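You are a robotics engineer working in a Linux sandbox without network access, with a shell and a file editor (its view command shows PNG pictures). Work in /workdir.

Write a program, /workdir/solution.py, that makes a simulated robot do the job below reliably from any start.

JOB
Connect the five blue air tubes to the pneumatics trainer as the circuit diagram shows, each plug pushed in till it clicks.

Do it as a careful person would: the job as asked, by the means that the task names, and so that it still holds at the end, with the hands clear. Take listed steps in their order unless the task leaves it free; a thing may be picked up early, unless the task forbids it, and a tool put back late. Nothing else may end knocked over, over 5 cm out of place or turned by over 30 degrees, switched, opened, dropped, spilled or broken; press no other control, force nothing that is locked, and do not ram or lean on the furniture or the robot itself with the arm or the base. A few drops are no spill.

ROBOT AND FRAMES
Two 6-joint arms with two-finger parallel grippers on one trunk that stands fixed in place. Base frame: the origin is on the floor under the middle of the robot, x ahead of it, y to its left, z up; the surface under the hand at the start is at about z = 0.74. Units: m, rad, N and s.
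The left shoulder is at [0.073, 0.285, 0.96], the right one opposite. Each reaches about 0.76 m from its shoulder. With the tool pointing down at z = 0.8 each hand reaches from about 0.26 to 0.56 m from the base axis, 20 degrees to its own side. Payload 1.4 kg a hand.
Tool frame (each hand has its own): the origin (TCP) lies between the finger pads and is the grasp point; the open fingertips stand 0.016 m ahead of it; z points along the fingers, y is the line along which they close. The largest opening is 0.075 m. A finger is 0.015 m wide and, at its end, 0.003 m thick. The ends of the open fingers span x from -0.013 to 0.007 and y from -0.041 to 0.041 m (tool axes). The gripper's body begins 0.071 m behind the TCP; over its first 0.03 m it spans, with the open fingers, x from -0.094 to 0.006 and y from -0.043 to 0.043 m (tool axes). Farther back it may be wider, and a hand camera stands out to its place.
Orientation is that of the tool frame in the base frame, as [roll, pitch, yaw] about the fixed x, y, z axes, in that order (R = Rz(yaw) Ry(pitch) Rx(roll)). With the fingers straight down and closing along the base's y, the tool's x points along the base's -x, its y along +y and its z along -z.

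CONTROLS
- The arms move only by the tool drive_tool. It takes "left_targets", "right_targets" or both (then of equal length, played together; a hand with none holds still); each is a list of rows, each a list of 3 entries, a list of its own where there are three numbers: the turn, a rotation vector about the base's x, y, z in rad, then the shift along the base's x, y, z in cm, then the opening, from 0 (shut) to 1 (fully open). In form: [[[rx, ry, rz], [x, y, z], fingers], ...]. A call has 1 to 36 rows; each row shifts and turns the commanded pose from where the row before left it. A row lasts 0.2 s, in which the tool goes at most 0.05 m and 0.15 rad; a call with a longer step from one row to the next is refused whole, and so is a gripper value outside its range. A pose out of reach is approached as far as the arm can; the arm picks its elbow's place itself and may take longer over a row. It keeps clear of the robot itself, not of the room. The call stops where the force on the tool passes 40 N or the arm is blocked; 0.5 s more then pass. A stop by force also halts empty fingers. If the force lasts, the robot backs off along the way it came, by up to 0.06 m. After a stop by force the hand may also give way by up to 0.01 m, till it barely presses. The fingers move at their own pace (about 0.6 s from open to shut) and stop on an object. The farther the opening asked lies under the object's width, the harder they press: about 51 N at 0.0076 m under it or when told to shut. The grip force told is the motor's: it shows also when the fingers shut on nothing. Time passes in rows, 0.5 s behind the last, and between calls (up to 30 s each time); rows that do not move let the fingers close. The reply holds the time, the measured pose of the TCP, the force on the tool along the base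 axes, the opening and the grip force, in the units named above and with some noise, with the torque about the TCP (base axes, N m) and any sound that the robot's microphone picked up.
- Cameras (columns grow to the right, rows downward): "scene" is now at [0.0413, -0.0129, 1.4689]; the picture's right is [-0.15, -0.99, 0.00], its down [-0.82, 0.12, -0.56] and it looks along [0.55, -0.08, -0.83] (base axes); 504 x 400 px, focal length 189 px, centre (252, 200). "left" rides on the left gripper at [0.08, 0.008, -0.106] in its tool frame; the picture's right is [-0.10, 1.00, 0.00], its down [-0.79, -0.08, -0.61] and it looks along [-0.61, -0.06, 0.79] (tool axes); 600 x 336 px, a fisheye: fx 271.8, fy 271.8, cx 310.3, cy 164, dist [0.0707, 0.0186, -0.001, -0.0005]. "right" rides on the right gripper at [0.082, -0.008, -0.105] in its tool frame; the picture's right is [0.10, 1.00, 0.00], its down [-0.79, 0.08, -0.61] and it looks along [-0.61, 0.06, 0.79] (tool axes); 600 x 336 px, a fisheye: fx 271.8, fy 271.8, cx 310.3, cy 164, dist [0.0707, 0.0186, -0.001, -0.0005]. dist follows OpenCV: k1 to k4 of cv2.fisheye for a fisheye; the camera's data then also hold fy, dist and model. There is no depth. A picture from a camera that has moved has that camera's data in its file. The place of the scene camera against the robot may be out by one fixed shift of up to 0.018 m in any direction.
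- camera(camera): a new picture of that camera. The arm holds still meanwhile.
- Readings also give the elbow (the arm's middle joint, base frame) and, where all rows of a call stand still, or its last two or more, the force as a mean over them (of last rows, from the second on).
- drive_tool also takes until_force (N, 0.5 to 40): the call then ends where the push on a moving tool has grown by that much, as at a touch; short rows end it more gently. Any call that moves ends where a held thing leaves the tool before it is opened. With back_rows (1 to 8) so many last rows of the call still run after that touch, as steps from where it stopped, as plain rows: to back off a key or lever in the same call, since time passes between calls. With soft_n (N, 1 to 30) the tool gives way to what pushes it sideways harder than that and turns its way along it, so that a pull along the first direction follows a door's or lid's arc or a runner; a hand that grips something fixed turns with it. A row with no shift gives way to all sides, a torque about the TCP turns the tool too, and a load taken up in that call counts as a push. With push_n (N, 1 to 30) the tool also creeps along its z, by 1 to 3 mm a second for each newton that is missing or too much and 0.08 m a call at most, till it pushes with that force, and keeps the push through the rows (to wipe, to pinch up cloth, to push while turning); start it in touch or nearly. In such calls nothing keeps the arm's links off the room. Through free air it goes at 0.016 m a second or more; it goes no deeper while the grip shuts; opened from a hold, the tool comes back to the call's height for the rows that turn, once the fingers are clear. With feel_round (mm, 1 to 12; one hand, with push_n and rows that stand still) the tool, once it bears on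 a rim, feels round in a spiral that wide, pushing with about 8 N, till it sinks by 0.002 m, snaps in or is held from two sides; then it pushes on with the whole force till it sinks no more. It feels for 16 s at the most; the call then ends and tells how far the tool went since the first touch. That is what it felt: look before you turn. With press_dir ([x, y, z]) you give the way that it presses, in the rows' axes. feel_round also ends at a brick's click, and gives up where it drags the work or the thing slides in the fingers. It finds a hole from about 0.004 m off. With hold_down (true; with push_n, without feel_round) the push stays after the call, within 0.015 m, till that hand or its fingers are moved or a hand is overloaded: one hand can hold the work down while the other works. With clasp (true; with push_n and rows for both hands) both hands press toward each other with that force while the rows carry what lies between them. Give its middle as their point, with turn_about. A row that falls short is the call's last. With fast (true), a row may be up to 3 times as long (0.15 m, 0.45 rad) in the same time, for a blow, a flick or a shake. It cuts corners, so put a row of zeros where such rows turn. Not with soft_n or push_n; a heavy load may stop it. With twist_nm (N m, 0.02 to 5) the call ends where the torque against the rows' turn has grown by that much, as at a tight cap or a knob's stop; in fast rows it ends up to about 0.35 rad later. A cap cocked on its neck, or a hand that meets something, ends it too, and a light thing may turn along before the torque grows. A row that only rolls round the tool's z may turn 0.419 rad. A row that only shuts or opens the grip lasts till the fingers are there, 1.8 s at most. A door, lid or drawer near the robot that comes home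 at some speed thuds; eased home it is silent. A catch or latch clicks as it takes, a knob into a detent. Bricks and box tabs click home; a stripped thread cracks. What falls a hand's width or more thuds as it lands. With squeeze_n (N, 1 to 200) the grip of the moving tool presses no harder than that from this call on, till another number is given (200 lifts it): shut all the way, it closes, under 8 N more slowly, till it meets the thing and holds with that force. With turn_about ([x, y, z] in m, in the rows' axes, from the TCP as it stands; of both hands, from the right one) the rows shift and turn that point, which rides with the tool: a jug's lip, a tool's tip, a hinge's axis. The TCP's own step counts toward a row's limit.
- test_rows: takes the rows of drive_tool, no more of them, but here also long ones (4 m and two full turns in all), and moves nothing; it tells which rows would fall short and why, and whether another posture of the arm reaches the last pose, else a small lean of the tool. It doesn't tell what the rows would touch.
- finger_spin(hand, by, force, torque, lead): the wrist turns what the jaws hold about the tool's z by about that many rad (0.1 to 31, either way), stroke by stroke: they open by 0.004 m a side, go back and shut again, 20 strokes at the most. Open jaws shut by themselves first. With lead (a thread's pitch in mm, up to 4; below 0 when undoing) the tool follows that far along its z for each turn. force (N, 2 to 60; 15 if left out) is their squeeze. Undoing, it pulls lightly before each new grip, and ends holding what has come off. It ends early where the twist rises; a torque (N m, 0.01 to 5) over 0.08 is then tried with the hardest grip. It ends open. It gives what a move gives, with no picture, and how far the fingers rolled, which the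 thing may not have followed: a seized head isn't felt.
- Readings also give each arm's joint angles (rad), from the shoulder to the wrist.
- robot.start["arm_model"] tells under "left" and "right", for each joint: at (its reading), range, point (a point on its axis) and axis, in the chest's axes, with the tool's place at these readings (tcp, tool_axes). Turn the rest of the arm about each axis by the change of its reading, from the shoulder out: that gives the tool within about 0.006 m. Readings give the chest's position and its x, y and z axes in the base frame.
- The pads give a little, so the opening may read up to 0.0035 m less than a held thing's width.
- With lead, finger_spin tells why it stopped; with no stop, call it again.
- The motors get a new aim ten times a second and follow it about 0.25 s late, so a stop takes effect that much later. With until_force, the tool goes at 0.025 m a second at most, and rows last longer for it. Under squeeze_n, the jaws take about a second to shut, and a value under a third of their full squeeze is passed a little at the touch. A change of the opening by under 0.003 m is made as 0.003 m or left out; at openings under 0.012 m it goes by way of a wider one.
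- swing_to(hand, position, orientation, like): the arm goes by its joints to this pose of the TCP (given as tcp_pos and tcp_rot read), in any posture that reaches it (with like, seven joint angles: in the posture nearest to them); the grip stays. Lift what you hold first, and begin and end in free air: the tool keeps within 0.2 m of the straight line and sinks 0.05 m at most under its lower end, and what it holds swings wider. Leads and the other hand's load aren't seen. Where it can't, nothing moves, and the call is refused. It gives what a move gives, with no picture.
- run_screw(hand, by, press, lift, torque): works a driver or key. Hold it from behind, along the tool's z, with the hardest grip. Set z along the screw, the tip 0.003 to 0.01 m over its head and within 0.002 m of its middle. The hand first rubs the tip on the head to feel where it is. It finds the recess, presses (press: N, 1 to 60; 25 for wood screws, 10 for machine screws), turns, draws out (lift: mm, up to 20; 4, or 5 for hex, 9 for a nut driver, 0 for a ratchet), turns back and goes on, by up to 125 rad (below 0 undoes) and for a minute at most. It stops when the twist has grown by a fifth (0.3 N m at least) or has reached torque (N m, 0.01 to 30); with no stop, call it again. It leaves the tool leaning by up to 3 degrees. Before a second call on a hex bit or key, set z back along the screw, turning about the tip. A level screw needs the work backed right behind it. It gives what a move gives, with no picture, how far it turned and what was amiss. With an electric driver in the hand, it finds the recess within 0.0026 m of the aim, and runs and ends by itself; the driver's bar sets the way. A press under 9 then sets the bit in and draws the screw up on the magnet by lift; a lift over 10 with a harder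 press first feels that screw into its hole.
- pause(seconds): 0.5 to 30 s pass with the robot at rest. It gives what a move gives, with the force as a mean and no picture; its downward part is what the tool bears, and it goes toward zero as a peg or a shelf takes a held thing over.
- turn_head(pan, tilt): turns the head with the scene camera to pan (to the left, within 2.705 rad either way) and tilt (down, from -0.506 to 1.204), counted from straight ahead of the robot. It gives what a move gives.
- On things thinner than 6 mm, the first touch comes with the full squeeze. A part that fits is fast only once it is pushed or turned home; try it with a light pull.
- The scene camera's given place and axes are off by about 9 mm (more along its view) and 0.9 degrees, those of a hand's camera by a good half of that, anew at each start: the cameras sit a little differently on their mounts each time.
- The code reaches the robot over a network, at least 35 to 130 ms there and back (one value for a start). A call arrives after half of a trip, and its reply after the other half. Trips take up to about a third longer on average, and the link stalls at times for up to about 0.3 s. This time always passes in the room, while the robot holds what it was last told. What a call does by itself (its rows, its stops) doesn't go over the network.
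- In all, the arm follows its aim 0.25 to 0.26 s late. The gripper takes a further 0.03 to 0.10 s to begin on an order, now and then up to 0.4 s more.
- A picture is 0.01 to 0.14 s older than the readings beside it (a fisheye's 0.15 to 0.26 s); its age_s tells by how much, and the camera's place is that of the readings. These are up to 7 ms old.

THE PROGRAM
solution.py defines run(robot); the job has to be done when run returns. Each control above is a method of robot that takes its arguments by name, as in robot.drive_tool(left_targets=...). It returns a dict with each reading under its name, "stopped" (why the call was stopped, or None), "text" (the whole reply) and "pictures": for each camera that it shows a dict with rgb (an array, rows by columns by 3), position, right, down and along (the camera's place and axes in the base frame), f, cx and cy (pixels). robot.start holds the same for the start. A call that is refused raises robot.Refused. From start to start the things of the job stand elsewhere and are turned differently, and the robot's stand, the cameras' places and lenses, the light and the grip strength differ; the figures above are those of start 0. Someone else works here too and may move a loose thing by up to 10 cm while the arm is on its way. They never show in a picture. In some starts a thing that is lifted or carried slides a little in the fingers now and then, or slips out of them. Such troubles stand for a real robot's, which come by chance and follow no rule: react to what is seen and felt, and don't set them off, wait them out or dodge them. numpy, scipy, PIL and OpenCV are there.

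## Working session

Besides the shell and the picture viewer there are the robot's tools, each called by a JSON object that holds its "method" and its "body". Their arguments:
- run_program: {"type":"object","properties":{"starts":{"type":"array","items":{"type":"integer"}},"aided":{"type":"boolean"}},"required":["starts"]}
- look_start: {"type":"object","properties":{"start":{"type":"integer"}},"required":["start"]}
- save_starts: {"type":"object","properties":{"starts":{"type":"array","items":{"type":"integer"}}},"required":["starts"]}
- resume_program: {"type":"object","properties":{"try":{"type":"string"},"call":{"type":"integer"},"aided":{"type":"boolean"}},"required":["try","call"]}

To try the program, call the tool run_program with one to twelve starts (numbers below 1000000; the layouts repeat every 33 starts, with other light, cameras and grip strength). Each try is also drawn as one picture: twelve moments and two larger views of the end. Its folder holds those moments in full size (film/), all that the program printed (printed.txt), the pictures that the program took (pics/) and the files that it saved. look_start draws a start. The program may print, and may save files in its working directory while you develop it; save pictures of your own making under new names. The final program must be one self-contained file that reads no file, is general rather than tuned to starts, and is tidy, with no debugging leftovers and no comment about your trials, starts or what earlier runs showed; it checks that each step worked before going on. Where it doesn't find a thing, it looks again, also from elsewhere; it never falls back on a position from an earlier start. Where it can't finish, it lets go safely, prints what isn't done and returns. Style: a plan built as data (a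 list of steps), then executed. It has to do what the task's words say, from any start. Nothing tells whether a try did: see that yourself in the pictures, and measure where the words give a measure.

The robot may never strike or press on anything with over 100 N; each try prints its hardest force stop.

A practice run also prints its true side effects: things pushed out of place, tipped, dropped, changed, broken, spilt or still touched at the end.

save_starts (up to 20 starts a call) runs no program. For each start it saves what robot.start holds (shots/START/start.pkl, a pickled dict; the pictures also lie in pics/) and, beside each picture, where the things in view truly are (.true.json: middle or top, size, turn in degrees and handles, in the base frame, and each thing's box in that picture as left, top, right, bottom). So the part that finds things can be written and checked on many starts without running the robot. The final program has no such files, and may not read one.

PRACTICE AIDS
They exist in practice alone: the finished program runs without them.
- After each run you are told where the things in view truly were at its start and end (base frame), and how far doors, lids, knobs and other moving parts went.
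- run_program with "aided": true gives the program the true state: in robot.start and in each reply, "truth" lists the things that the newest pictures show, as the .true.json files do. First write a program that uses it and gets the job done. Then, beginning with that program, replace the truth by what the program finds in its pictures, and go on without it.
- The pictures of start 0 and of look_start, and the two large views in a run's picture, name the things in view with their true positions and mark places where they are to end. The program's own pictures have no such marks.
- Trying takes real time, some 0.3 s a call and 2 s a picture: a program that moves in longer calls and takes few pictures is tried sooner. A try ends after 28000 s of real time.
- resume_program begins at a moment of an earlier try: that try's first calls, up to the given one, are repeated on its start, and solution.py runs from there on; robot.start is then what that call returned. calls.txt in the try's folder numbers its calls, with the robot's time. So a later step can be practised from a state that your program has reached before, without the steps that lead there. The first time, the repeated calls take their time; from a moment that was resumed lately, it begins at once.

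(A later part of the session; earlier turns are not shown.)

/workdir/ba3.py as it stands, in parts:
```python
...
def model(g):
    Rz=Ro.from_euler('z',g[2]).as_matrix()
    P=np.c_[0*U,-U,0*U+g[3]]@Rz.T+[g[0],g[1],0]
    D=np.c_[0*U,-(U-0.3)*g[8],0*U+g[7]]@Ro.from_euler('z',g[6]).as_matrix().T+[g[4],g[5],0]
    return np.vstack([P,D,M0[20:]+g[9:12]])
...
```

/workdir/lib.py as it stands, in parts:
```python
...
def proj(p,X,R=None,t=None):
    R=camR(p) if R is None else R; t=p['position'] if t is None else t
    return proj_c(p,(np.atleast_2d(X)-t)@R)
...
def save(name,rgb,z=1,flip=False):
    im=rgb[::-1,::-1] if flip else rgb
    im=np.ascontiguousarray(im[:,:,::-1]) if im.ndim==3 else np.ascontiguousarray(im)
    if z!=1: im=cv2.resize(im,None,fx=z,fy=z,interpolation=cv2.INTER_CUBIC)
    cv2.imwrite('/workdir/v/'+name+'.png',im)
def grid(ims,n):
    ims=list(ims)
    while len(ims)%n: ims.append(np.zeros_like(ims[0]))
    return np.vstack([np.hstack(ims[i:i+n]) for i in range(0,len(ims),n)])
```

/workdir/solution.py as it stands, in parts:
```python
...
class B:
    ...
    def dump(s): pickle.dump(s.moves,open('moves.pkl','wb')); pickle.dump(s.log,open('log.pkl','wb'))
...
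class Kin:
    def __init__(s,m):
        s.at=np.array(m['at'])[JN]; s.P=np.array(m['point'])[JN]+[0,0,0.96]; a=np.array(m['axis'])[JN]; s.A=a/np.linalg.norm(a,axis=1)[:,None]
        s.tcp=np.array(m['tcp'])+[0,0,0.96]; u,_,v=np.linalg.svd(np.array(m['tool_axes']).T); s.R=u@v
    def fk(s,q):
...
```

```bash
mkdir -p /workdir/src; cd /workdir/src; cat > 0_base.py <<'E'
"""Connect five air tubes to a pneumatics trainer as its circuit diagram shows.

The hand cameras are first calibrated on the trainer's ports, which also
locates the trainer.  The diagram is read and turned into a list of steps.
Each step finds a plug, takes it, measures how it sits in the fingers and
pushes it into its port until the click is heard.

Poses are 4 x 4 matrices in the base frame; units are m, rad and N.  A "read"
pose is what the motors report, a "true" pose is the calibrated one.
"""
import itertools
from dataclasses import dataclass, field

import cv2
import numpy as np

TABLE_HEIGHT = 0.74

# The trainer's frame: origin in the mouth of the air port, x into the ports, z up.
PORT_NAMES = ("air", "valve 1", "valve 2", "valve 4", "yellow IN", "yellow OUT",
              "green IN", "green OUT", "cylinder A", "cylinder B")
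PORT_Y = -np.array([0, 0.080, 0.125, 0.170, 0.2425, 0.2875, 0.3575, 0.4025, 0.4725, 0.595])
PORTS = np.column_stack([0 * PORT_Y, PORT_Y, 0 * PORT_Y])
PORT_HEIGHT = 0.045

# The diagram repeats the row of ports, smaller, on a board that leans back.
DIAGRAM_SCALE = 0.603
DIAGRAM_LEAN = np.radians(30)
DOTS = DIAGRAM_SCALE * (PORTS - (PORTS[0] + PORTS[-1]) / 2)

# A plug along its axis, from its middle toward its tip.
PLUG_RADIUS = 0.006
PLUG_REAR, COLLAR_END, BODY_END, PLUG_TIP = -0.021, -0.012, 0.012, 0.021
TUBE_RADIUS = 0.003
TUBE_LENGTH = 0.38

FULL_OPENING = 0.075
FINGERTIP = np.array([0.006, 0.039, 0.016])
FINGER_OUTLINE = np.array([[0.006, 0.045, -0.0114], [0.006, 0.0403, 0.016],
                           [0.0055, 0.0375, 0.016], [-0.005, 0.0375, 0.016],
                           [-0.012, 0.0375, 0.0085], [-0.013, 0.0375, -0.0114]])

X_AXIS, Y_AXIS, Z_AXIS = np.eye(3)


class Trouble(Exception):
    """A step did not work out."""


# ---------------------------------------------------------------- geometry

def unit(vector):
    return vector / np.linalg.norm(vector, axis=-1, keepdims=True)


def rotation(vector):
    return cv2.Rodrigues(np.array(vector, float))[0]


def rotation_vector(matrix):
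    return cv2.Rodrigues(np.array(matrix, float))[0].ravel()


def orthonormal(matrix):
    left, _, right = np.linalg.svd(np.array(matrix, float))
    return left @ right


def pose(position=(0, 0, 0), turn=np.eye(3)):
    result = np.eye(4)
    result[:3, :3], result[:3, 3] = turn, position
    return result


def inverse(frame):
    return pose(-frame[:3, :3].T @ frame[:3, 3], frame[:3, :3].T)


def apply(frame, points):
    return np.asarray(points) @ frame[:3, :3].T + frame[:3, 3]


def shifted(frame, offset):
    return pose(offset) @ frame


def turn_about(point, vector):
    turn = rotation(vector)
    return pose(point - turn @ point, turn)


def difference(start, end):
    """Shift and rotation vector from one pose to another, as six numbers."""
    return np.r_[end[:3, 3] - start[:3, 3], rotation_vector(end[:3, :3] @ start[:3, :3].T)]


def advanced(frame, step):
    return pose(frame[:3, 3] + step[:3], rotation(step[3:]) @ frame[:3, :3])


def hand_pose(position, tilt, yaw=0.0):
    """Fingers down, then tilted so that they point ahead along the given yaw."""
    return pose(position, rotation(yaw * Z_AXIS) @ rotation((np.pi - tilt) * Y_AXIS))


def direction(yaw, pitch=0.0):
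    return np.stack([np.cos(yaw) * np.cos(pitch), np.sin(yaw) * np.cos(pitch),
                     np.sin(pitch) + 0 * yaw], axis=-1)


def wrapped(angle):
    return (angle + np.pi) % (2 * np.pi) - np.pi


def jacobian(function, values, step=1e-5):
    base = function(values)
    columns = [(function(values + delta) - base) / step for delta in step * np.eye(len(values))]
    return base, np.column_stack(columns)


class Chain:
    """Kinematics of one arm."""

    def __init__(self, model, chest):
        self.live = [j for j, axis in enumerate(model["axis"]) if np.any(axis)]
        self.zero = np.array(model["at"])[self.live]
        self.limits = np.array(model["range"])[self.live]
        self.points = apply(chest, np.array(model["point"])[self.live])
        self.axes = unit(np.array(model["axis"])[self.live] @ chest[:3, :3].T)
        self.tool = chest @ pose(model["tcp"], orthonormal(model["tool_axes"]).T)

    def forward(self, angles):
        """The tool's pose, and a point on and the axis of every joint."""
        motion, points, axes = np.eye(4), [], []
        for point, axis, angle in zip(self.points, self.axes, angles - self.zero):
            points.append(apply(motion, point))
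            axes.append(motion[:3, :3] @ axis)
            motion = motion @ turn_about(point, axis * angle)
        return motion @ self.tool, np.array(points), np.array(axes)

    def jacobian(self, angles, point):
        _, points, axes = self.forward(angles)
        return np.vstack([np.cross(axes, point - points).T, axes.T])

    def solve(self, target):
        """Joint angles for a pose, and how far the tool then stays from it."""
        angles = self.zero.copy()
        now, wanted = (frame[:3, 3] - self.points[0] for frame in (self.tool, target))
        angles[0] += self.axes[0, 2] * wrapped(np.arctan2(wanted[1], wanted[0])
                                               - np.arctan2(now[1], now[0]))
        weights = np.repeat([1, 0.2], 3)
        for _ in range(30):
            tool, points, axes = self.forward(angles)
            error = weights * difference(tool, target)
            if np.linalg.norm(error) < 2e-5:
                break
            slope = weights[:, None] * np.vstack([np.cross(axes, tool[:3, 3] - points).T, axes.T])
            step = np.linalg.solve(slope.T @ slope + 1e-4 * np.eye(6), slope.T @ error)
            angles = np.clip(angles + step / max(1, abs(step).max() / 0.5), *self.limits.T)
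        return angles, np.linalg.norm(error)

    def posture(self, angles):
        """Joint points and axes, and roughly the torque that gravity puts on each joint."""
        tool, points, axes = self.forward(angles)
        centres = np.array([points[1:3].mean(0), points[2:4].mean(0), points[4], points[5],
                            apply(tool, [-0.03, 0, -0.09])])
        weights = -9.81 * np.outer([1.2, 1.0, 0.45, 0.4, 0.7], Z_AXIS)
        torques = [axes[j] @ np.cross(centres - points[j], weights)[max(j - 1, 0):].sum(0)
                   for j in range(6)]
        return points, axes, np.array(torques)


# ---------------------------------------------------------------- pictures

class Shot:
    """A picture with its lens; `frame` is the best known pose of the camera."""

    def __init__(self, picture):
        self.rgb = np.asarray(picture["rgb"], np.float32)
        self.centre = np.array([picture["cx"], picture["cy"]])
        self.focal = np.array([picture["f"], picture.get("fy", picture["f"])])
        self.distortion = picture["dist"] if picture.get("model") == "fisheye" else None
        axes = orthonormal([picture["right"], picture["down"], picture["along"]]).T
        self.read_frame = self.frame = pose(picture["position"], axes)

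    def pixels(self, points, frame=None):
        x, y, z = np.moveaxis(apply(inverse(self.frame if frame is None else frame), points), -1, 0)
        if self.distortion is None:
            scale = 1 / np.maximum(z, 1e-3)
        else:
            radius = np.hypot(x, y) + 1e-12
            scale = self._bent(np.arctan2(radius, z)) / radius
        return self.centre + self.focal * np.stack([x * scale, y * scale], axis=-1)

    def _bent(self, angle):
        return angle * np.polyval(np.r_[self.distortion[::-1], 1], angle ** 2)

    def rays(self, pixels):
        flat = (np.asarray(pixels) - self.centre) / self.focal
        radius = np.linalg.norm(flat, axis=-1, keepdims=True) + 1e-12
        angle = np.arctan(radius)
        if self.distortion is not None:
            angles = np.linspace(0, 1.6, 800)
            angle = np.interp(radius, self._bent(angles), angles)
        local = np.concatenate([flat / radius * np.sin(angle), np.cos(angle)], axis=-1)
        return local @ self.frame[:3, :3].T

    def sample(self, image, points, outside=0.0):
        return sample(image, self.pixels(points), outside)


def sample(image, pixels, outside=0.0):
    """Bilinear samples of an image at an array of (column, row) places."""
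    flat = np.asarray(pixels, np.float32).reshape(-1, 2)
    padded = np.vstack([flat, np.zeros((1024 - len(flat) % 1024, 2), np.float32)])
    values = cv2.remap(image, padded.reshape(-1, 1024, 2), None, cv2.INTER_LINEAR,
                       borderValue=(outside,) * 4)
    values = values.reshape(len(padded), -1)[:len(flat)]
    return values.reshape(np.shape(pixels)[:-1] + image.shape[2:])


def plane_grid(frame, rows, columns, step):
    """Points of a frame's xy plane: x runs with the rows, y with the columns."""
    x, y = np.meshgrid(np.arange(*rows, step), np.arange(*columns, step), indexing="ij")
    return apply(frame, np.stack([x, y, 0 * x], axis=-1))


def blurred(image, sigma):
    return cv2.GaussianBlur(image, (0, 0), sigma)


def blueness(rgb):
    return (rgb[..., 2] - rgb[..., 0]) / (rgb.sum(-1) + 30)


def ring_samples(image, radius, count=8):
    """The image as seen from `count` places on a circle about each pixel."""
    size = image.shape[::-1]
    return np.array([cv2.warpAffine(image, np.c_[np.eye(2), radius * direction(angle)[:2]], size,
                                    borderMode=cv2.BORDER_REPLICATE)
                     for angle in np.arange(count) * 2 * np.pi / count])


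def peaks(image, allowed, spacing):
    """Local maxima as (column, row) with sub-pixel precision, the highest first."""
    top = (image >= cv2.dilate(image, np.ones((spacing, spacing), np.uint8))) & allowed
    rows, columns = np.add(np.nonzero(top[1:-1, 1:-1]), 1)
    middle = image[rows, columns]

    def vertex(before, after):
        return 0.5 * (before - after) / np.minimum(before - 2 * middle + after, -1e-9)

    places = np.column_stack([columns + vertex(image[rows, columns - 1], image[rows, columns + 1]),
                              rows + vertex(image[rows - 1, columns], image[rows + 1, columns])])
    return places[np.argsort(-middle)]


E
cat > 1_calib.py <<'E'
# ---------------------------------------------------------------- calibration

def find_trainer(shot):
    """Rough frame of the trainer from its red, yellow and green modules, or None."""
    step = 0.005
    points = plane_grid(pose([0, 0, TABLE_HEIGHT + 0.065]), (0.25, 0.9), (-0.75, 0.75), step)
    rgb = shot.sample(shot.rgb, points, 100.0) + 10
    red, green, blue = np.moveaxis(np.log(rgb), -1, 0)
    modules = [(red - green, -0.003, 0.05), (np.minimum(red, green) - blue, -0.267, 0.08),
               (green - np.maximum(red, blue), -0.381, 0.08)]
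    best = (0.1, None)
    for yaw in np.linspace(-0.3, 0.3, 13):
        frame = pose(turn=rotation(yaw * Z_AXIS))
        contrasts = []
        for colour, y, width in modules:
            inner = cv2.blur(colour, (int(width / step) | 1, 9))
            around = [np.roll(inner, -np.round(apply(frame, [0.03 + dx, y + dy, 0])[:2] / step)
                              .astype(int), (0, 1))
                      for dx, dy in ((0, 0), (0, width), (0, -width), (-0.08, 0))]
            contrasts.append(np.maximum(around[0] - np.max(around[1:], 0), 0))
        score = np.prod(contrasts, 0) ** (1 / 3)
        if score.max() > best[0]:
            x, y, _ = points.reshape(-1, 3)[score.argmax()]
            best = (score.max(), [x, y, TABLE_HEIGHT + PORT_HEIGHT, yaw])
    return best[1]


def find_ports(shot, trainer):
    """Pixels of blue discs with a dark bore near the trainer's front."""
    step = 0.0008
    front = trainer @ pose(turn=rotation(np.pi / 2 * Y_AXIS))
    points = plane_grid(front, (-0.09, 0.09), (PORT_Y[-1] - 0.09, 0.09), step)
    rgb = blurred(shot.sample(shot.rgb, points), 0.0009 / step)
    light, blue = np.log(rgb[..., 2] + 10), blueness(rgb)
    disc = ring_samples(light, 0.005 / step)
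    outside = np.median(ring_samples(blue, 0.012 / step), 0)
    plausible = ((disc.min(0) - light > 0.12)
                 & (ring_samples(blue, 0.005 / step).min(0) - outside > 0.05))
    bores = peaks(blurred(light, 0.003 / step) - blurred(light, 0.001 / step), plausible, 9)
    return shot.pixels(sample(points.astype(np.float32), bores[:20]))


def find_dots(shot, board):
    """Pixels of white dots in darker boxes near the diagram's board."""
    step = 0.0008
    points = plane_grid(board, (-0.09, 0.09), (-0.3, 0.3), step)
    light = blurred(np.log(shot.sample(shot.rgb, points).min(-1) + 30), 0.001 / step)
    rim = np.minimum(ring_samples(light, 0.0065 / step, 12), ring_samples(light, 0.008 / step, 12))
    plausible = ring_samples(light, 0.0022 / step).min(0) - rim.max(0) > 0.15
    white = np.maximum(light - cv2.dilate(light, np.ones((11, 11), np.uint8)) + 0.3, 0)
    dots = peaks(blurred(white, 0.003 / step), plausible, 9)
    return shot.pixels(sample(points.astype(np.float32), dots[:25]))


def find_fingertips(shot, backdrop, camera_in_tool):
    """Pixels of both open fingertips in a grey picture, or None."""
    tips = []
    for side in (-1, 1):
        tip = shot.pixels(FINGERTIP * [1, side, 1], camera_in_tool)
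        outline = shot.pixels(FINGER_OUTLINE * [1, side, 1], camera_in_tool) - tip
        fine = np.zeros((21 * 8, 21 * 8), np.uint8)
        cv2.fillPoly(fine, [np.round((outline + [10.5, 7.5]) * 8 - 0.5).astype(np.int32)], 255)
        wedge = cv2.resize(fine, (21, 21), interpolation=cv2.INTER_AREA).astype(np.float32)
        corner = np.round(tip).astype(int) - 60
        window = backdrop[corner[1]:corner[1] + 121, corner[0]:corner[0] + 121]
        match = cv2.matchTemplate(-window, wedge, cv2.TM_CCOEFF_NORMED)
        places = peaks(match, match > 0.88, 15)
        if not len(places):
            return None
        tips.append(corner + places[0] + [10, 7])
    return np.array(tips)


def associate(expected, covariance, found, allowed):
    """The likeliest joint matching of landmarks to detections, as index pairs."""
    count = len(expected)
    each = np.arange(count)

    def gains(mean, spread, free):
        blocks = spread.reshape(count, 2, count, 2)[each, :, each, :] + 1e-6 * np.eye(2)
        gap = found[None] - mean.reshape(count, 1, 2)
        distance = np.einsum("nmi,nij,nmj->nm", gap, np.linalg.inv(blocks), gap)
        gain = 8.5 - 0.5 * (distance + np.log(abs(np.linalg.det(blocks)))[:, None])
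        return np.where(free & (distance < 14), gain, -np.inf)

    def grow(i, j):
        mean, spread, free = expected.ravel(), covariance, allowed.copy()
        total, pairs = first[i, j], []
        while True:
            pairs.append((i, j))
            free[i], free[:, j] = False, False
            rows = slice(2 * i, 2 * i + 2)
            weight = spread[:, rows] @ np.linalg.inv(spread[rows, rows])
            mean, spread = mean + weight @ (found[j] - mean[rows]), spread - weight @ spread[rows]
            gain = gains(mean, spread, free)
            i, j = np.unravel_index(gain.argmax(), gain.shape)
            if gain[i, j] < 0:
                return total, pairs
            total += gain[i, j]

    first = gains(expected.ravel(), covariance, allowed)
    seeds = np.argwhere(np.isfinite(first))
    seeds = seeds[np.argsort(-first[tuple(seeds.T)])[:30]]
    return max((grow(*seed) for seed in seeds), default=(0, []))


@dataclass
class Sighting:
    """Ports and diagram dots (landmarks 0 to 9 and 10 to 19) seen in one picture."""
    side: str
    shot: Shot
    posture: tuple
    landmarks: list = field(default_factory=list)
    pixels: np.ndarray = None


class Calibration:
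    """Joint estimate of the trainer, the diagram, and each arm's and camera's errors.

    World values: the trainer's x, y, z, yaw and, against it, the diagram's.
    Arm values: six joint offsets, the flex of four joints per N m, the lean
    of the arm's base, and the turn and shift of the camera on its mount.
    """

    WORLD_SPREAD = [0.02, 0.02, 0.002, 0.05, 0.02, 0.06, 0.002, 0.06]
    ARM_MEAN = [0] * 6 + [0.001, 0.0003, 0.003, 0] + [0] * 9
    ARM_SPREAD = ([0.025] * 6 + [0.0006, 0.0008, 0.006, 0.006] + [0.005] * 3
                  + [0.007] * 3 + [0.004, 0.004, 0.009])
    WORLD, ARMS = np.arange(8), {"left": np.arange(8, 27), "right": np.arange(27, 46)}
    JOINT_PLAY = 0.001
    PIXEL_NOISE = 0.4

    def __init__(self, trainer):
        self.prior = np.r_[trainer, 0.159, -0.26, 0.112, 0, self.ARM_MEAN, self.ARM_MEAN]
        self.spread = np.r_[self.WORLD_SPREAD, self.ARM_SPREAD, self.ARM_SPREAD]
        self.values, self.covariance = self.prior.copy(), np.diag(self.spread ** 2)
        self.sightings, self.fingertips = [], {}

    @staticmethod
    def _frames(world):
        trainer = pose(world[:3], rotation(world[3] * Z_AXIS))
        lean = rotation(world[7] * Z_AXIS) @ rotation((np.pi / 2 + DIAGRAM_LEAN) * Y_AXIS)
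        return trainer, trainer @ pose(world[4:7], lean)

    @staticmethod
    def _bend(arm, posture):
        points, axes, torques = posture
        errors = arm[:6] + np.r_[0, arm[6:10], 0] * torques
        motion = turn_about(points[0], arm[10:13])
        for point, axis, error in zip(points, axes, errors):
            motion = motion @ turn_about(point, axis * error)
        return motion

    @staticmethod
    def _mount(arm):
        return pose(arm[16:19], rotation(arm[13:16]))

    @property
    def trainer(self):
        return self._frames(self.values)[0]

    @property
    def board(self):
        """The diagram's frame: x runs down the board, y along its row of dots."""
        return self._frames(self.values)[1]

    def bend(self, side, posture):
        """The motion that carries a read pose into the true one."""
        return self._bend(self.values[self.ARMS[side]], posture)

    def camera(self, side, shot, posture):
        return (self.bend(side, posture) @ shot.read_frame
                @ self._mount(self.values[self.ARMS[side]]))

    def _linearise(self, sighting, pixel_noise):
        """Expected pixels of all landmarks, their slopes and their noise."""
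        def expect(values):
            trainer, board = self._frames(values)
            arm = values[len(self.WORLD):]
            camera = self._bend(arm, sighting.posture) @ sighting.shot.read_frame @ self._mount(arm)
            landmarks = np.vstack([apply(trainer, PORTS), apply(board, DOTS)])
            return sighting.shot.pixels(landmarks, camera).ravel()

        used = np.r_[self.WORLD, self.ARMS[sighting.side]]
        expected, local = jacobian(expect, self.values[used])
        slope = np.zeros((len(expected), len(self.values)))
        slope[:, used] = local
        play = self.JOINT_PLAY * slope[:, self.ARMS[sighting.side][:6]]
        return expected, slope, play @ play.T + pixel_noise ** 2 * np.eye(len(expected))

    def _terms(self):
        """Residuals, slopes and noise of everything seen so far."""
        for sighting in self.sightings:
            expected, slope, noise = self._linearise(sighting, self.PIXEL_NOISE)
            rows = (2 * np.array(sighting.landmarks)[:, None] + [0, 1]).ravel()
            yield sighting.pixels.ravel() - expected[rows], slope[rows], noise[np.ix_(rows, rows)]
        for side, (shot, camera_in_tool, tips) in self.fingertips.items():
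            def expect(values):
                camera = camera_in_tool @ self._mount(values[self.ARMS[side]])
                return shot.pixels(FINGERTIP * [[1, -1, 1], [1, 1, 1]], camera).ravel()

            expected, slope = jacobian(expect, self.values)
            yield tips.ravel() - expected, slope, self.PIXEL_NOISE ** 2 * np.eye(4)

    def _solve(self, rounds):
        for _ in range(rounds):
            information = np.diag(self.spread ** -2.0)
            pull = information @ (self.prior - self.values)
            for residual, slope, noise in self._terms():
                weighted = np.linalg.solve(noise, slope).T
                information, pull = information + weighted @ slope, pull + weighted @ residual
            self.covariance = np.linalg.inv(information)
            self.values = self.values + self.covariance @ pull

    def add_fingertips(self, side, shot, camera_in_tool, tips):
        self.fingertips[side] = (shot, camera_in_tool, tips)
        self._solve(2)

    def add_sighting(self, side, shot, posture, use_dots=True):
        """Learn from the landmarks in a picture; returns those that it shows."""
        sighting = Sighting(side, shot, posture)
        values, covariance, earlier = self.values, self.covariance, self.sightings
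        for pixel_noise in (1.5, 1.5 * self.PIXEL_NOISE):
            shot.frame = self.camera(side, shot, posture)
            ports = find_ports(shot, self.trainer)
            dots = find_dots(shot, self.board) if use_dots else np.empty((0, 2))
            found = np.vstack([ports, dots])
            allowed = ((np.arange(2 * len(PORTS)) < len(PORTS))[:, None]
                       == (np.arange(len(found)) < len(ports)))
            expected, slope, noise = self._linearise(sighting, pixel_noise)
            gain, pairs = associate((expected + slope @ (values - self.values)).reshape(-1, 2),
                                    slope @ covariance @ slope.T + noise, found, allowed)
            if gain < 15:
                self.values, self.covariance, self.sightings = values, covariance, earlier
                sighting.landmarks = []
                break
            sighting.landmarks = [i for i, _ in pairs]
            sighting.pixels = found[[j for _, j in pairs]]
            self.sightings = earlier + [sighting]
            self._solve(1)
        shot.frame = self.camera(side, shot, posture)
        return sighting.landmarks

    def uncertainty(self, side, posture, point):
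        """Expected error of a point carried by the tool, against the trainer."""
        def local(values):
            bent = apply(self._bend(values[self.ARMS[side]], posture), point)
            return apply(inverse(self._frames(values)[0]), bent)

        _, slope = jacobian(local, self.values)
        return np.sqrt(np.trace(slope @ self.covariance @ slope.T))


E
cd ..; cat > build.sh <<'E'
#!/bin/bash
# ./build.sh [dev files...] : core.py = src/*.py ; solution.py = core + dev files
cd /workdir; cat src/[0-9]_*.py > core.py; cat core.py "$@" > solution.py
E
chmod +x build.sh; cat src/[0-9]_*.py > core.py
cat > t9.py <<'E'
import sys,time,json,pickle
from core import *
import lib
np.set_printoptions(suppress=True,linewidth=170,precision=4)
for s in range(33):
    S=pickle.load(open(f'shots/{s}/start.pkl','rb'))
    dg=[t['centre'] for c in ['scene','left','right'] for t in json.load(open(f'shots/{s}/pics/000_{c}.true.json'))['things'] if t['name']=='circuit diagram']
    t=find_trainer(Shot(S['pictures']['scene'])); print(s,None if t is None else np.array(t),(np.array(dg[0][:2])+[-0.16,0.26]) if dg else '')
E
python3 t9.py
cat > t10.py <<'E'
import sys,time,json,pickle
from core import *
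import lib
np.set_printoptions(suppress=True,linewidth=170,precision=4)
st=int(sys.argv[1]); S=pickle.load(open(f'shots/{st}/start.pkl','rb'))
L=pickle.load(open(f'runs/007_start{st}/log.pkl','rb'))
chest=pose(S['chest position'],orthonormal(S['chest axes']).T)
ch={h:Chain(S['arm_model'][h],chest) for h in('left','right')}
t=find_trainer(Shot(L[0]['pic'])); print(t)
C=Calibration(t); ims=[]; back={}
for n,l in enumerate(L[1:]):
    h=l['cam']; sh=Shot(l['pic']); q=np.array(l['read'][h+'_joint angles'])[ch[h].live]; po=ch[h].posture(q); t0=time.time()
    sh.frame=C.camera(h,sh,po); p0=sh.pixels(apply(C.trainer,PORTS))
    lm=C.add_sighting(h,sh,po)
    tool=pose(l['read'][h+'_tcp_pos'],lib.Ro.from_euler('xyz',l['read'][h+'_tcp_rot']).as_matrix())
    if l['read'][h+'_opening']>0.07:
        back[h]=np.maximum(back.get(h,0),sh.rgb.mean(2)); cit=inverse(tool)@sh.read_frame
        tips=find_fingertips(sh,back[h],cit); print('tips',tips if tips is None else tips.ravel())
        if tips is not None: C.add_fingertips(h,sh,cit,tips)
    e=np.linalg.norm(p0-sh.pixels(apply(C.trainer,PORTS)),axis=1)[[i for i in lm if i<10]]
    print(n,h,sum(i<10 for i in lm),sum(i>=10 for i in lm),len(find_ports(sh,C.trainer)),len(find_dots(sh,C.board)),'pred err',e.mean().round(2) if len(e) else '','unc',round(1e3*C.uncertainty(h,po,tool[:3,3]),2),round(time.time()-t0,2))
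print(C.values[:8]); print(C.values[8:27]); print(C.values[27:])
R={}
for s_,(r,_,noise) in zip(C.sightings,C._terms()):
    for i,e in zip(s_.landmarks,r.reshape(-1,2)): R.setdefault(i,[]).append(e)
for i in sorted(R): print(i,len(R[i]),np.mean(R[i],0).round(2),np.std(R[i],0).round(2))
T=list(C._terms()); print('chi2/dof',sum(r@np.linalg.solve(n,r) for r,_,n in T)/sum(len(r) for r,_,_ in T),T[-1][0],T[-2][0])
pickle.dump(C,open(f'/tmp/C{st}.pkl','wb'))
E
python3 t10.py 28
```

```text
0 [0.52  0.22  0.785 0.   ] [0.557 0.169]
1 [0.43  0.285 0.785 0.15 ] [0.493 0.299]
2 [ 0.545  0.295  0.785 -0.05 ] 
3 [0.535 0.3   0.785 0.05 ] 
4 [ 0.5    0.365  0.785 -0.05 ] [0.491 0.329]
5 [0.545 0.3   0.785 0.   ] 
6 [0.475 0.33  0.785 0.15 ] 
7 [0.545 0.245 0.785 0.   ] 
8 [0.55  0.315 0.785 0.05 ] 
9 [0.52  0.25  0.785 0.   ] 
10 [0.52  0.205 0.785 0.05 ] 
11 [0.81  0.33  0.785 0.05 ] 
12 [ 0.56   0.32   0.785 -0.1  ] [0.552 0.147]
13 None 
14 [0.535 0.34  0.785 0.05 ] 
15 [ 0.88   0.295  0.785 -0.25 ] 
16 None [0.497 0.269]
17 [0.57  0.31  0.785 0.   ] 
18 [ 0.52   0.325  0.785 -0.05 ] 
19 [0.465 0.21  0.785 0.05 ] [0.492 0.147]
20 [0.52  0.29  0.785 0.05 ] 
21 [ 0.875  0.295  0.785 -0.15 ] 
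22 [0.45  0.255 0.785 0.05 ] [0.493 0.173]
23 [ 0.56   0.33   0.785 -0.15 ] 
24 [ 0.545  0.33   0.785 -0.05 ] [0.542 0.27 ]
25 [0.555 0.34  0.785 0.05 ] 
26 [0.455 0.22  0.785 0.   ] [0.501 0.183]
27 [0.405 0.375 0.785 0.3  ] 
28 [0.77  0.375 0.785 0.   ] [0.545 0.305]
29 [0.475 0.4   0.785 0.   ] [0.51  0.412]
30 [0.52  0.315 0.785 0.   ] [0.545 0.13 ]
31 [0.53  0.265 0.785 0.   ] 
32 [0.535 0.325 0.785 0.   ] [0.552 0.19 ]
[np.float64(0.5000000000000002), np.float64(0.31500000000000083), 0.785, np.float64(0.0)]
tips [241.2534 149.7904 376.2456 137.5237]
0 left 4 10 4 11 pred err 36.7 unc 2.53 0.41
1 left 9 7 9 8 pred err 3.62 unc 1.54 0.36
2 left 5 4 5 4 pred err 1.42 unc 1.24 0.33
3 left 9 5 9 5 pred err 0.55 unc 1.35 0.34
4 left 7 4 7 4 pred err 0.29 unc 0.9 0.37
tips [241.285  149.8025 376.2804 137.691 ]
5 left 9 7 9 7 pred err 0.79 unc 1.41 0.45
6 left 10 8 10 8 pred err 0.88 unc 1.13 0.38
7 left 5 4 5 4 pred err 0.14 unc 0.88 0.39
tips [241.2967 149.756  376.2866 137.6725]
8 left 9 3 9 3 pred err 0.36 unc 0.82 0.5
9 left 9 2 9 2 pred err 0.1 unc 0.75 0.4
10 left 5 0 5 1 pred err 0.11 unc 0.79 0.39
11 left 8 3 8 3 pred err 0.21 unc 0.81 0.4
tips [241.2972 149.7295 376.2723 137.6728]
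12 left 9 4 9 4 pred err 0.09 unc 0.87 0.53
13 left 8 8 9 8 pred err 0.17 unc 1.01 0.46
tips [241.2972 149.7293 376.2723 137.6728]
14 left 8 6 8 6 pred err 0.38 unc 0.93 0.58
tips [241.2788 149.6837 376.2522 137.7078]
15 left 5 6 5 6 pred err 0.08 unc 0.8 0.59
16 left 10 7 10 7 pred err 0.1 unc 0.91 0.49
17 left 4 3 4 3 pred err 0.1 unc 0.79 0.49
18 left 10 8 10 8 pred err 0.52 unc 1.07 0.51
19 left 6 9 6 9 pred err 0.17 unc 0.94 0.49
tips [241.2979 149.715  376.2501 137.7084]
20 left 5 2 5 2 pred err 0.22 unc 0.63 0.7
tips [241.2787 149.6741 376.249  137.7046]
21 left 3 2 3 3 pred err 0.05 unc 0.68 0.73
tips [241.298  149.7171 376.249  137.7046]
22 left 6 1 6 1 pred err 0.15 unc 0.59 0.76
tips [241.298  149.7171 376.249  137.7046]
23 left 7 2 7 2 pred err 0.18 unc 0.84 0.81
tips None
24 right 7 6 7 6 pred err 3.16 unc 8.38 0.63
25 right 8 1 8 1 pred err 1.83 unc 6.08 0.6
tips None
26 right 8 7 8 7 pred err 0.21 unc 4.94 0.62
tips None
27 right 5 1 6 1 pred err 2.36 unc 2.47 0.57
tips None
28 right 4 6 4 7 pred err 0.78 unc 2.32 0.58
29 right 5 8 5 9 pred err 0.48 unc 2.28 0.59
30 right 8 2 8 2 pred err 1.76 unc 2.17 0.6
31 right 10 6 10 6 pred err 0.15 unc 1.98 0.61
tips None
32 right 8 3 8 3 pred err 0.33 unc 1.68 0.62
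33 right 7 6 7 7 pred err 0.19 unc 1.63 0.64
tips None
34 right 10 6 10 6 pred err 0.51 unc 1.42 0.65
35 right 6 7 7 8 pred err 0.48 unc 1.34 0.63
36 right 9 6 9 6 pred err 0.49 unc 1.31 0.64
37 right 8 10 8 11 pred err 0.18 unc 1.42 0.66
38 right 7 9 7 9 pred err 0.19 unc 1.18 0.65
tips None
39 right 5 5 5 7 pred err 0.18 unc 1.15 0.63
40 right 6 10 6 10 pred err 0.2 unc 1.23 0.63
tips [234.9124 134.5961 383.4525 147.7614]
41 right 10 8 10 8 pred err 0.2 unc 0.93 1.01
42 right 8 3 8 3 pred err 0.5 unc 0.71 0.65
tips [234.9124 134.5961 383.4525 147.7614]
43 right 6 4 6 4 pred err 0.3 unc 0.71 1.07
44 right 8 8 8 8 pred err 0.19 unc 0.79 0.7
tips [234.8959 134.5495 383.4636 147.8177]
45 right 9 6 9 6 pred err 0.2 unc 0.65 1.13
46 right 7 0 7 0 pred err 0.08 unc 0.59 0.7
tips [234.9125 134.5947 383.4539 147.7617]
47 right 5 8 5 8 pred err 0.16 unc 0.58 1.12
[ 0.5328  0.3101  0.7821  0.0064  0.158  -0.258   0.1119  0.0228]
[-0.0009 -0.0019  0.0061  0.0169  0.0172 -0.0219  0.0011  0.0003  0.007  -0.0005  0.0004 -0.0085  0.      0.0081 -0.0016  0.002   0.0012 -0.0035 -0.0162]
[ 0.0178 -0.0119  0.0102 -0.0229  0.0081  0.0186  0.0009  0.0007  0.0096  0.0065 -0.0005 -0.0018  0.0007  0.0061 -0.0015 -0.009   0.0003 -0.0029  0.0034]
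0 33 [ 0.19 -0.1 ] [1.03 0.54]
1 30 [ 0.12 -0.07] [1.05 0.53]
2 29 [-0.01 -0.09] [0.97 0.5 ]
3 32 [0.07 0.06] [0.91 0.35]
4 40 [ 0.05 -0.01] [0.96 0.41]
5 43 [-0.08 -0.01] [0.97 0.44]
6 38 [-0.05 -0.02] [0.95 0.45]
7 39 [0.09 0.01] [0.92 0.4 ]
8 33 [-0.02 -0.01] [0.84 0.38]
9 27 [-0.58 -0.03] [0.79 0.42]
10 25 [-0.01  0.18] [1.   0.43]
11 24 [-0.16  0.16] [0.76 0.44]
12 24 [-0.17  0.16] [0.83 0.44]
13 25 [-0.14  0.04] [0.77 0.44]
14 26 [ 0.05 -0.01] [0.72 0.53]
15 25 [ 0.1  -0.11] [0.78 0.5 ]
16 24 [ 0.29 -0.12] [0.99 0.7 ]
17 25 [ 0.2  -0.02] [1.03 0.49]
18 26 [0.33 0.08] [0.88 0.33]
19 27 [ 0.02 -0.02] [0.85 0.33]
chi2/dof 0.5627100241253623 [-0.0742 -0.0071  0.5148 -0.036 ] [-0.0082  0.2539  0.1564 -0.0163]
```

```bash
cd /workdir; python3 t10.py 1 | tail -28; cat > t11.py <<'E'
import sys,pickle
from core import *
np.set_printoptions(suppress=True,linewidth=170,precision=2)
for st in (28,1):
  C=pickle.load(open(f'/tmp/C{st}.pkl','rb')); L=pickle.load(open(f'runs/007_start{st}/log.pkl','rb'))[1:]
  for h in('left','right'):
    T=[]
    for s in C.sightings:
        if s.side!=h: continue
        e,sl,_=C._linearise(s,0.3); rows=(2*np.array(s.landmarks)[:,None]+[0,1]).ravel()
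        T.append((s.pixels.ravel()-e[rows],sl[rows][:,C.ARMS[h][:6]]))
    sg=np.ones(6)*0.002; px=0.3
    for it in range(200):
        M=[];V=[];e2=0;n=0
        for r,J in T:
            P=np.linalg.inv(J.T@J/px**2+np.diag(sg**-2)); m=P@J.T@r/px**2; M.append(m);V.append(np.diag(P)); e2+=((r-J@m)**2).sum()+np.trace(J@P@J.T); n+=len(r)
        sg=np.sqrt((np.array(M)**2+V).mean(0)); px=np.sqrt(e2/n)
    print(st,h,sg*1e3,px)
    Q=np.array([np.array(l['read'][h+'_joint angles'])[[0,1,3,4,5,6]] for l in L if l['cam']==h]); D=np.sign(np.diff(Q,axis=0)); M=np.array(M)*1e3
    if len(M)==len(Q): print('  slope vs dir',(M[1:]*D).mean(0),'\n',M[1:,0],'\n',D[:,0])
E
python3 t11.py
```

```text
45 right 9 4 9 7 pred err 0.34 unc 0.66 1.01
46 right 8 0 8 0 pred err 0.07 unc 0.59 0.63
tips [233.4012 131.1627 369.1916 141.7717]
47 right 4 9 4 9 pred err 0.06 unc 0.59 1.02
[ 0.4952  0.2958  0.7807 -0.0253  0.1568 -0.2632  0.1116  0.0307]
[ 0.0233  0.      0.0073 -0.0366  0.0166  0.0441  0.0014  0.0002  0.0036  0.0005  0.0003 -0.0114 -0.0009  0.0061 -0.0012 -0.0044  0.0026 -0.0004 -0.0061]
[-0.0124 -0.0069  0.0141  0.0072  0.0142  0.0427  0.0008  0.0012  0.0043  0.0026  0.0026 -0.0052 -0.0005 -0.0079 -0.0004  0.0052  0.0056 -0.0013 -0.0093]
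0 28 [ 0.16 -0.14] [0.83 0.36]
1 29 [ 0.07 -0.07] [0.89 0.33]
2 27 [ 0.03 -0.08] [0.89 0.34]
3 29 [-0.02 -0.09] [0.85 0.35]
4 38 [0.06 0.  ] [0.71 0.38]
5 41 [0.03 0.01] [0.87 0.32]
6 35 [0.21 0.02] [0.78 0.32]
7 34 [0.32 0.05] [0.79 0.31]
8 31 [ 0.14 -0.02] [0.62 0.3 ]
9 23 [-0.73 -0.2 ] [0.62 0.33]
10 25 [-0.17  0.13] [0.63 0.54]
11 29 [-0.28  0.1 ] [0.76 0.39]
12 30 [-0.11  0.13] [0.77 0.43]
13 26 [-0.22  0.11] [0.75 0.33]
14 28 [-0.05  0.05] [0.69 0.33]
15 25 [0.01 0.  ] [0.75 0.36]
16 26 [0.17 0.  ] [0.87 0.45]
17 31 [ 0.16 -0.08] [0.85 0.65]
18 28 [0.35 0.02] [0.78 0.33]
19 30 [ 0.23 -0.04] [0.87 0.4 ]
chi2/dof 0.4794904960131064 [ 0.1509 -0.3281 -0.5898  0.0165] [-0.1909  0.6241  0.3868  0.2481]
28 left [1.74 0.23 0.19 0.86 0.81 0.49] 0.2793763950501829
  slope vs dir [-1.39 -0.    0.01 -0.12 -0.02  0.04] 
 [ 2.26  1.18  0.71  2.67  1.14 -1.11  2.18 -0.84  2.15  1.12 -2.51 -1.56 -0.35  0.31  1.9  -1.77  0.51 -1.23  1.97 -2.07  0.43 -3.   -1.76] 
 [-1. -1.  1. -1. -1.  1. -1.  1. -1. -1.  1.  1. -1.  1. -1.  1. -1.  1. -1.  1. -1.  1.  1.]
28 right [1.8  0.95 0.9  1.78 0.71 1.16] 0.26194556820065085
  slope vs dir [-0.63  0.16 -0.02  0.04 -0.08  0.06] 
 [-1.62  1.4  -2.55  2.39  0.43 -1.19 -2.07 -0.16 -0.6   3.57 -3.26 -0.59 -1.3  -0.27  1.06 -1.94  0.08  1.62  2.44 -1.79  2.09 -0.29  0.19] 
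 [ 1. -1.  1. -1. -1.  1.  1. -1. -1.  1. -1.  1. -1.  1. -1.  1.  1. -1. -1.  1. -1. -1. -1.]
1 left [1.17 0.44 0.09 0.76 2.18 0.83] 0.2535567326998158
  slope vs dir [-0.72 -0.05  0.   -0.1   0.06  0.13] 
 [ 1.66  0.94 -0.76  2.11 -0.81 -0.73  0.83 -1.06  1.97  0.4  -1.41 -0.52 -0.13 -0.83 -0.57  0.19 -0.02 -0.55 -0.33 -1.81  0.99 -1.25 -0.89] 
 [-1. -1.  1. -1. -1.  1. -1.  1. -1. -1.  1.  1. -1.  1. -1.  1. -1.  1. -1.  1. -1.  1.  1.]
1 right [1.73 0.32 0.29 1.04 1.05 1.09] 0.23842116722713505
  slope vs dir [-1.4   0.   -0.04 -0.06 -0.34  0.08] 
 [-1.59  1.6  -2.59  2.95 -3.04 -2.79 -2.41  0.86  1.1  -0.24  0.52 -1.21  0.48 -0.16  0.83 -1.7   0.11  1.93  1.61 -0.96  1.7   1.28  0.85] 
 [ 1. -1.  1. -1.  1.  1.  1. -1. -1.  1. -1.  1. -1.  1. -1.  1.  1. -1. -1.  1. -1. -1. -1.]
```

```bash
cd /workdir; cat > t12.py <<'E'
import sys,pickle
from core import *
import lib
ims=[]
for st in (28,1):
  C=pickle.load(open(f'/tmp/C{st}.pkl','rb'))
  ss=sorted(C.sightings,key=lambda s:-s.shot.frame[2,3]*10-sum(i>=10 for i in s.landmarks))[:8]
  G=plane_grid(C.board,(-0.06,0.16),(-0.22,0.22),0.0005)[:,::-1]
  A=np.array([s.shot.sample(s.shot.rgb,G) for s in ss])
  ims+=[np.percentile(A,70,axis=0).astype(np.uint8),np.repeat(np.clip(blueness(A).max(0)*500+80,0,255)[...,None],3,2).astype(np.uint8)]
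lib.save('a',lib.grid(ims,2))
E
python3 t12.py
```

```text
(no output)
```

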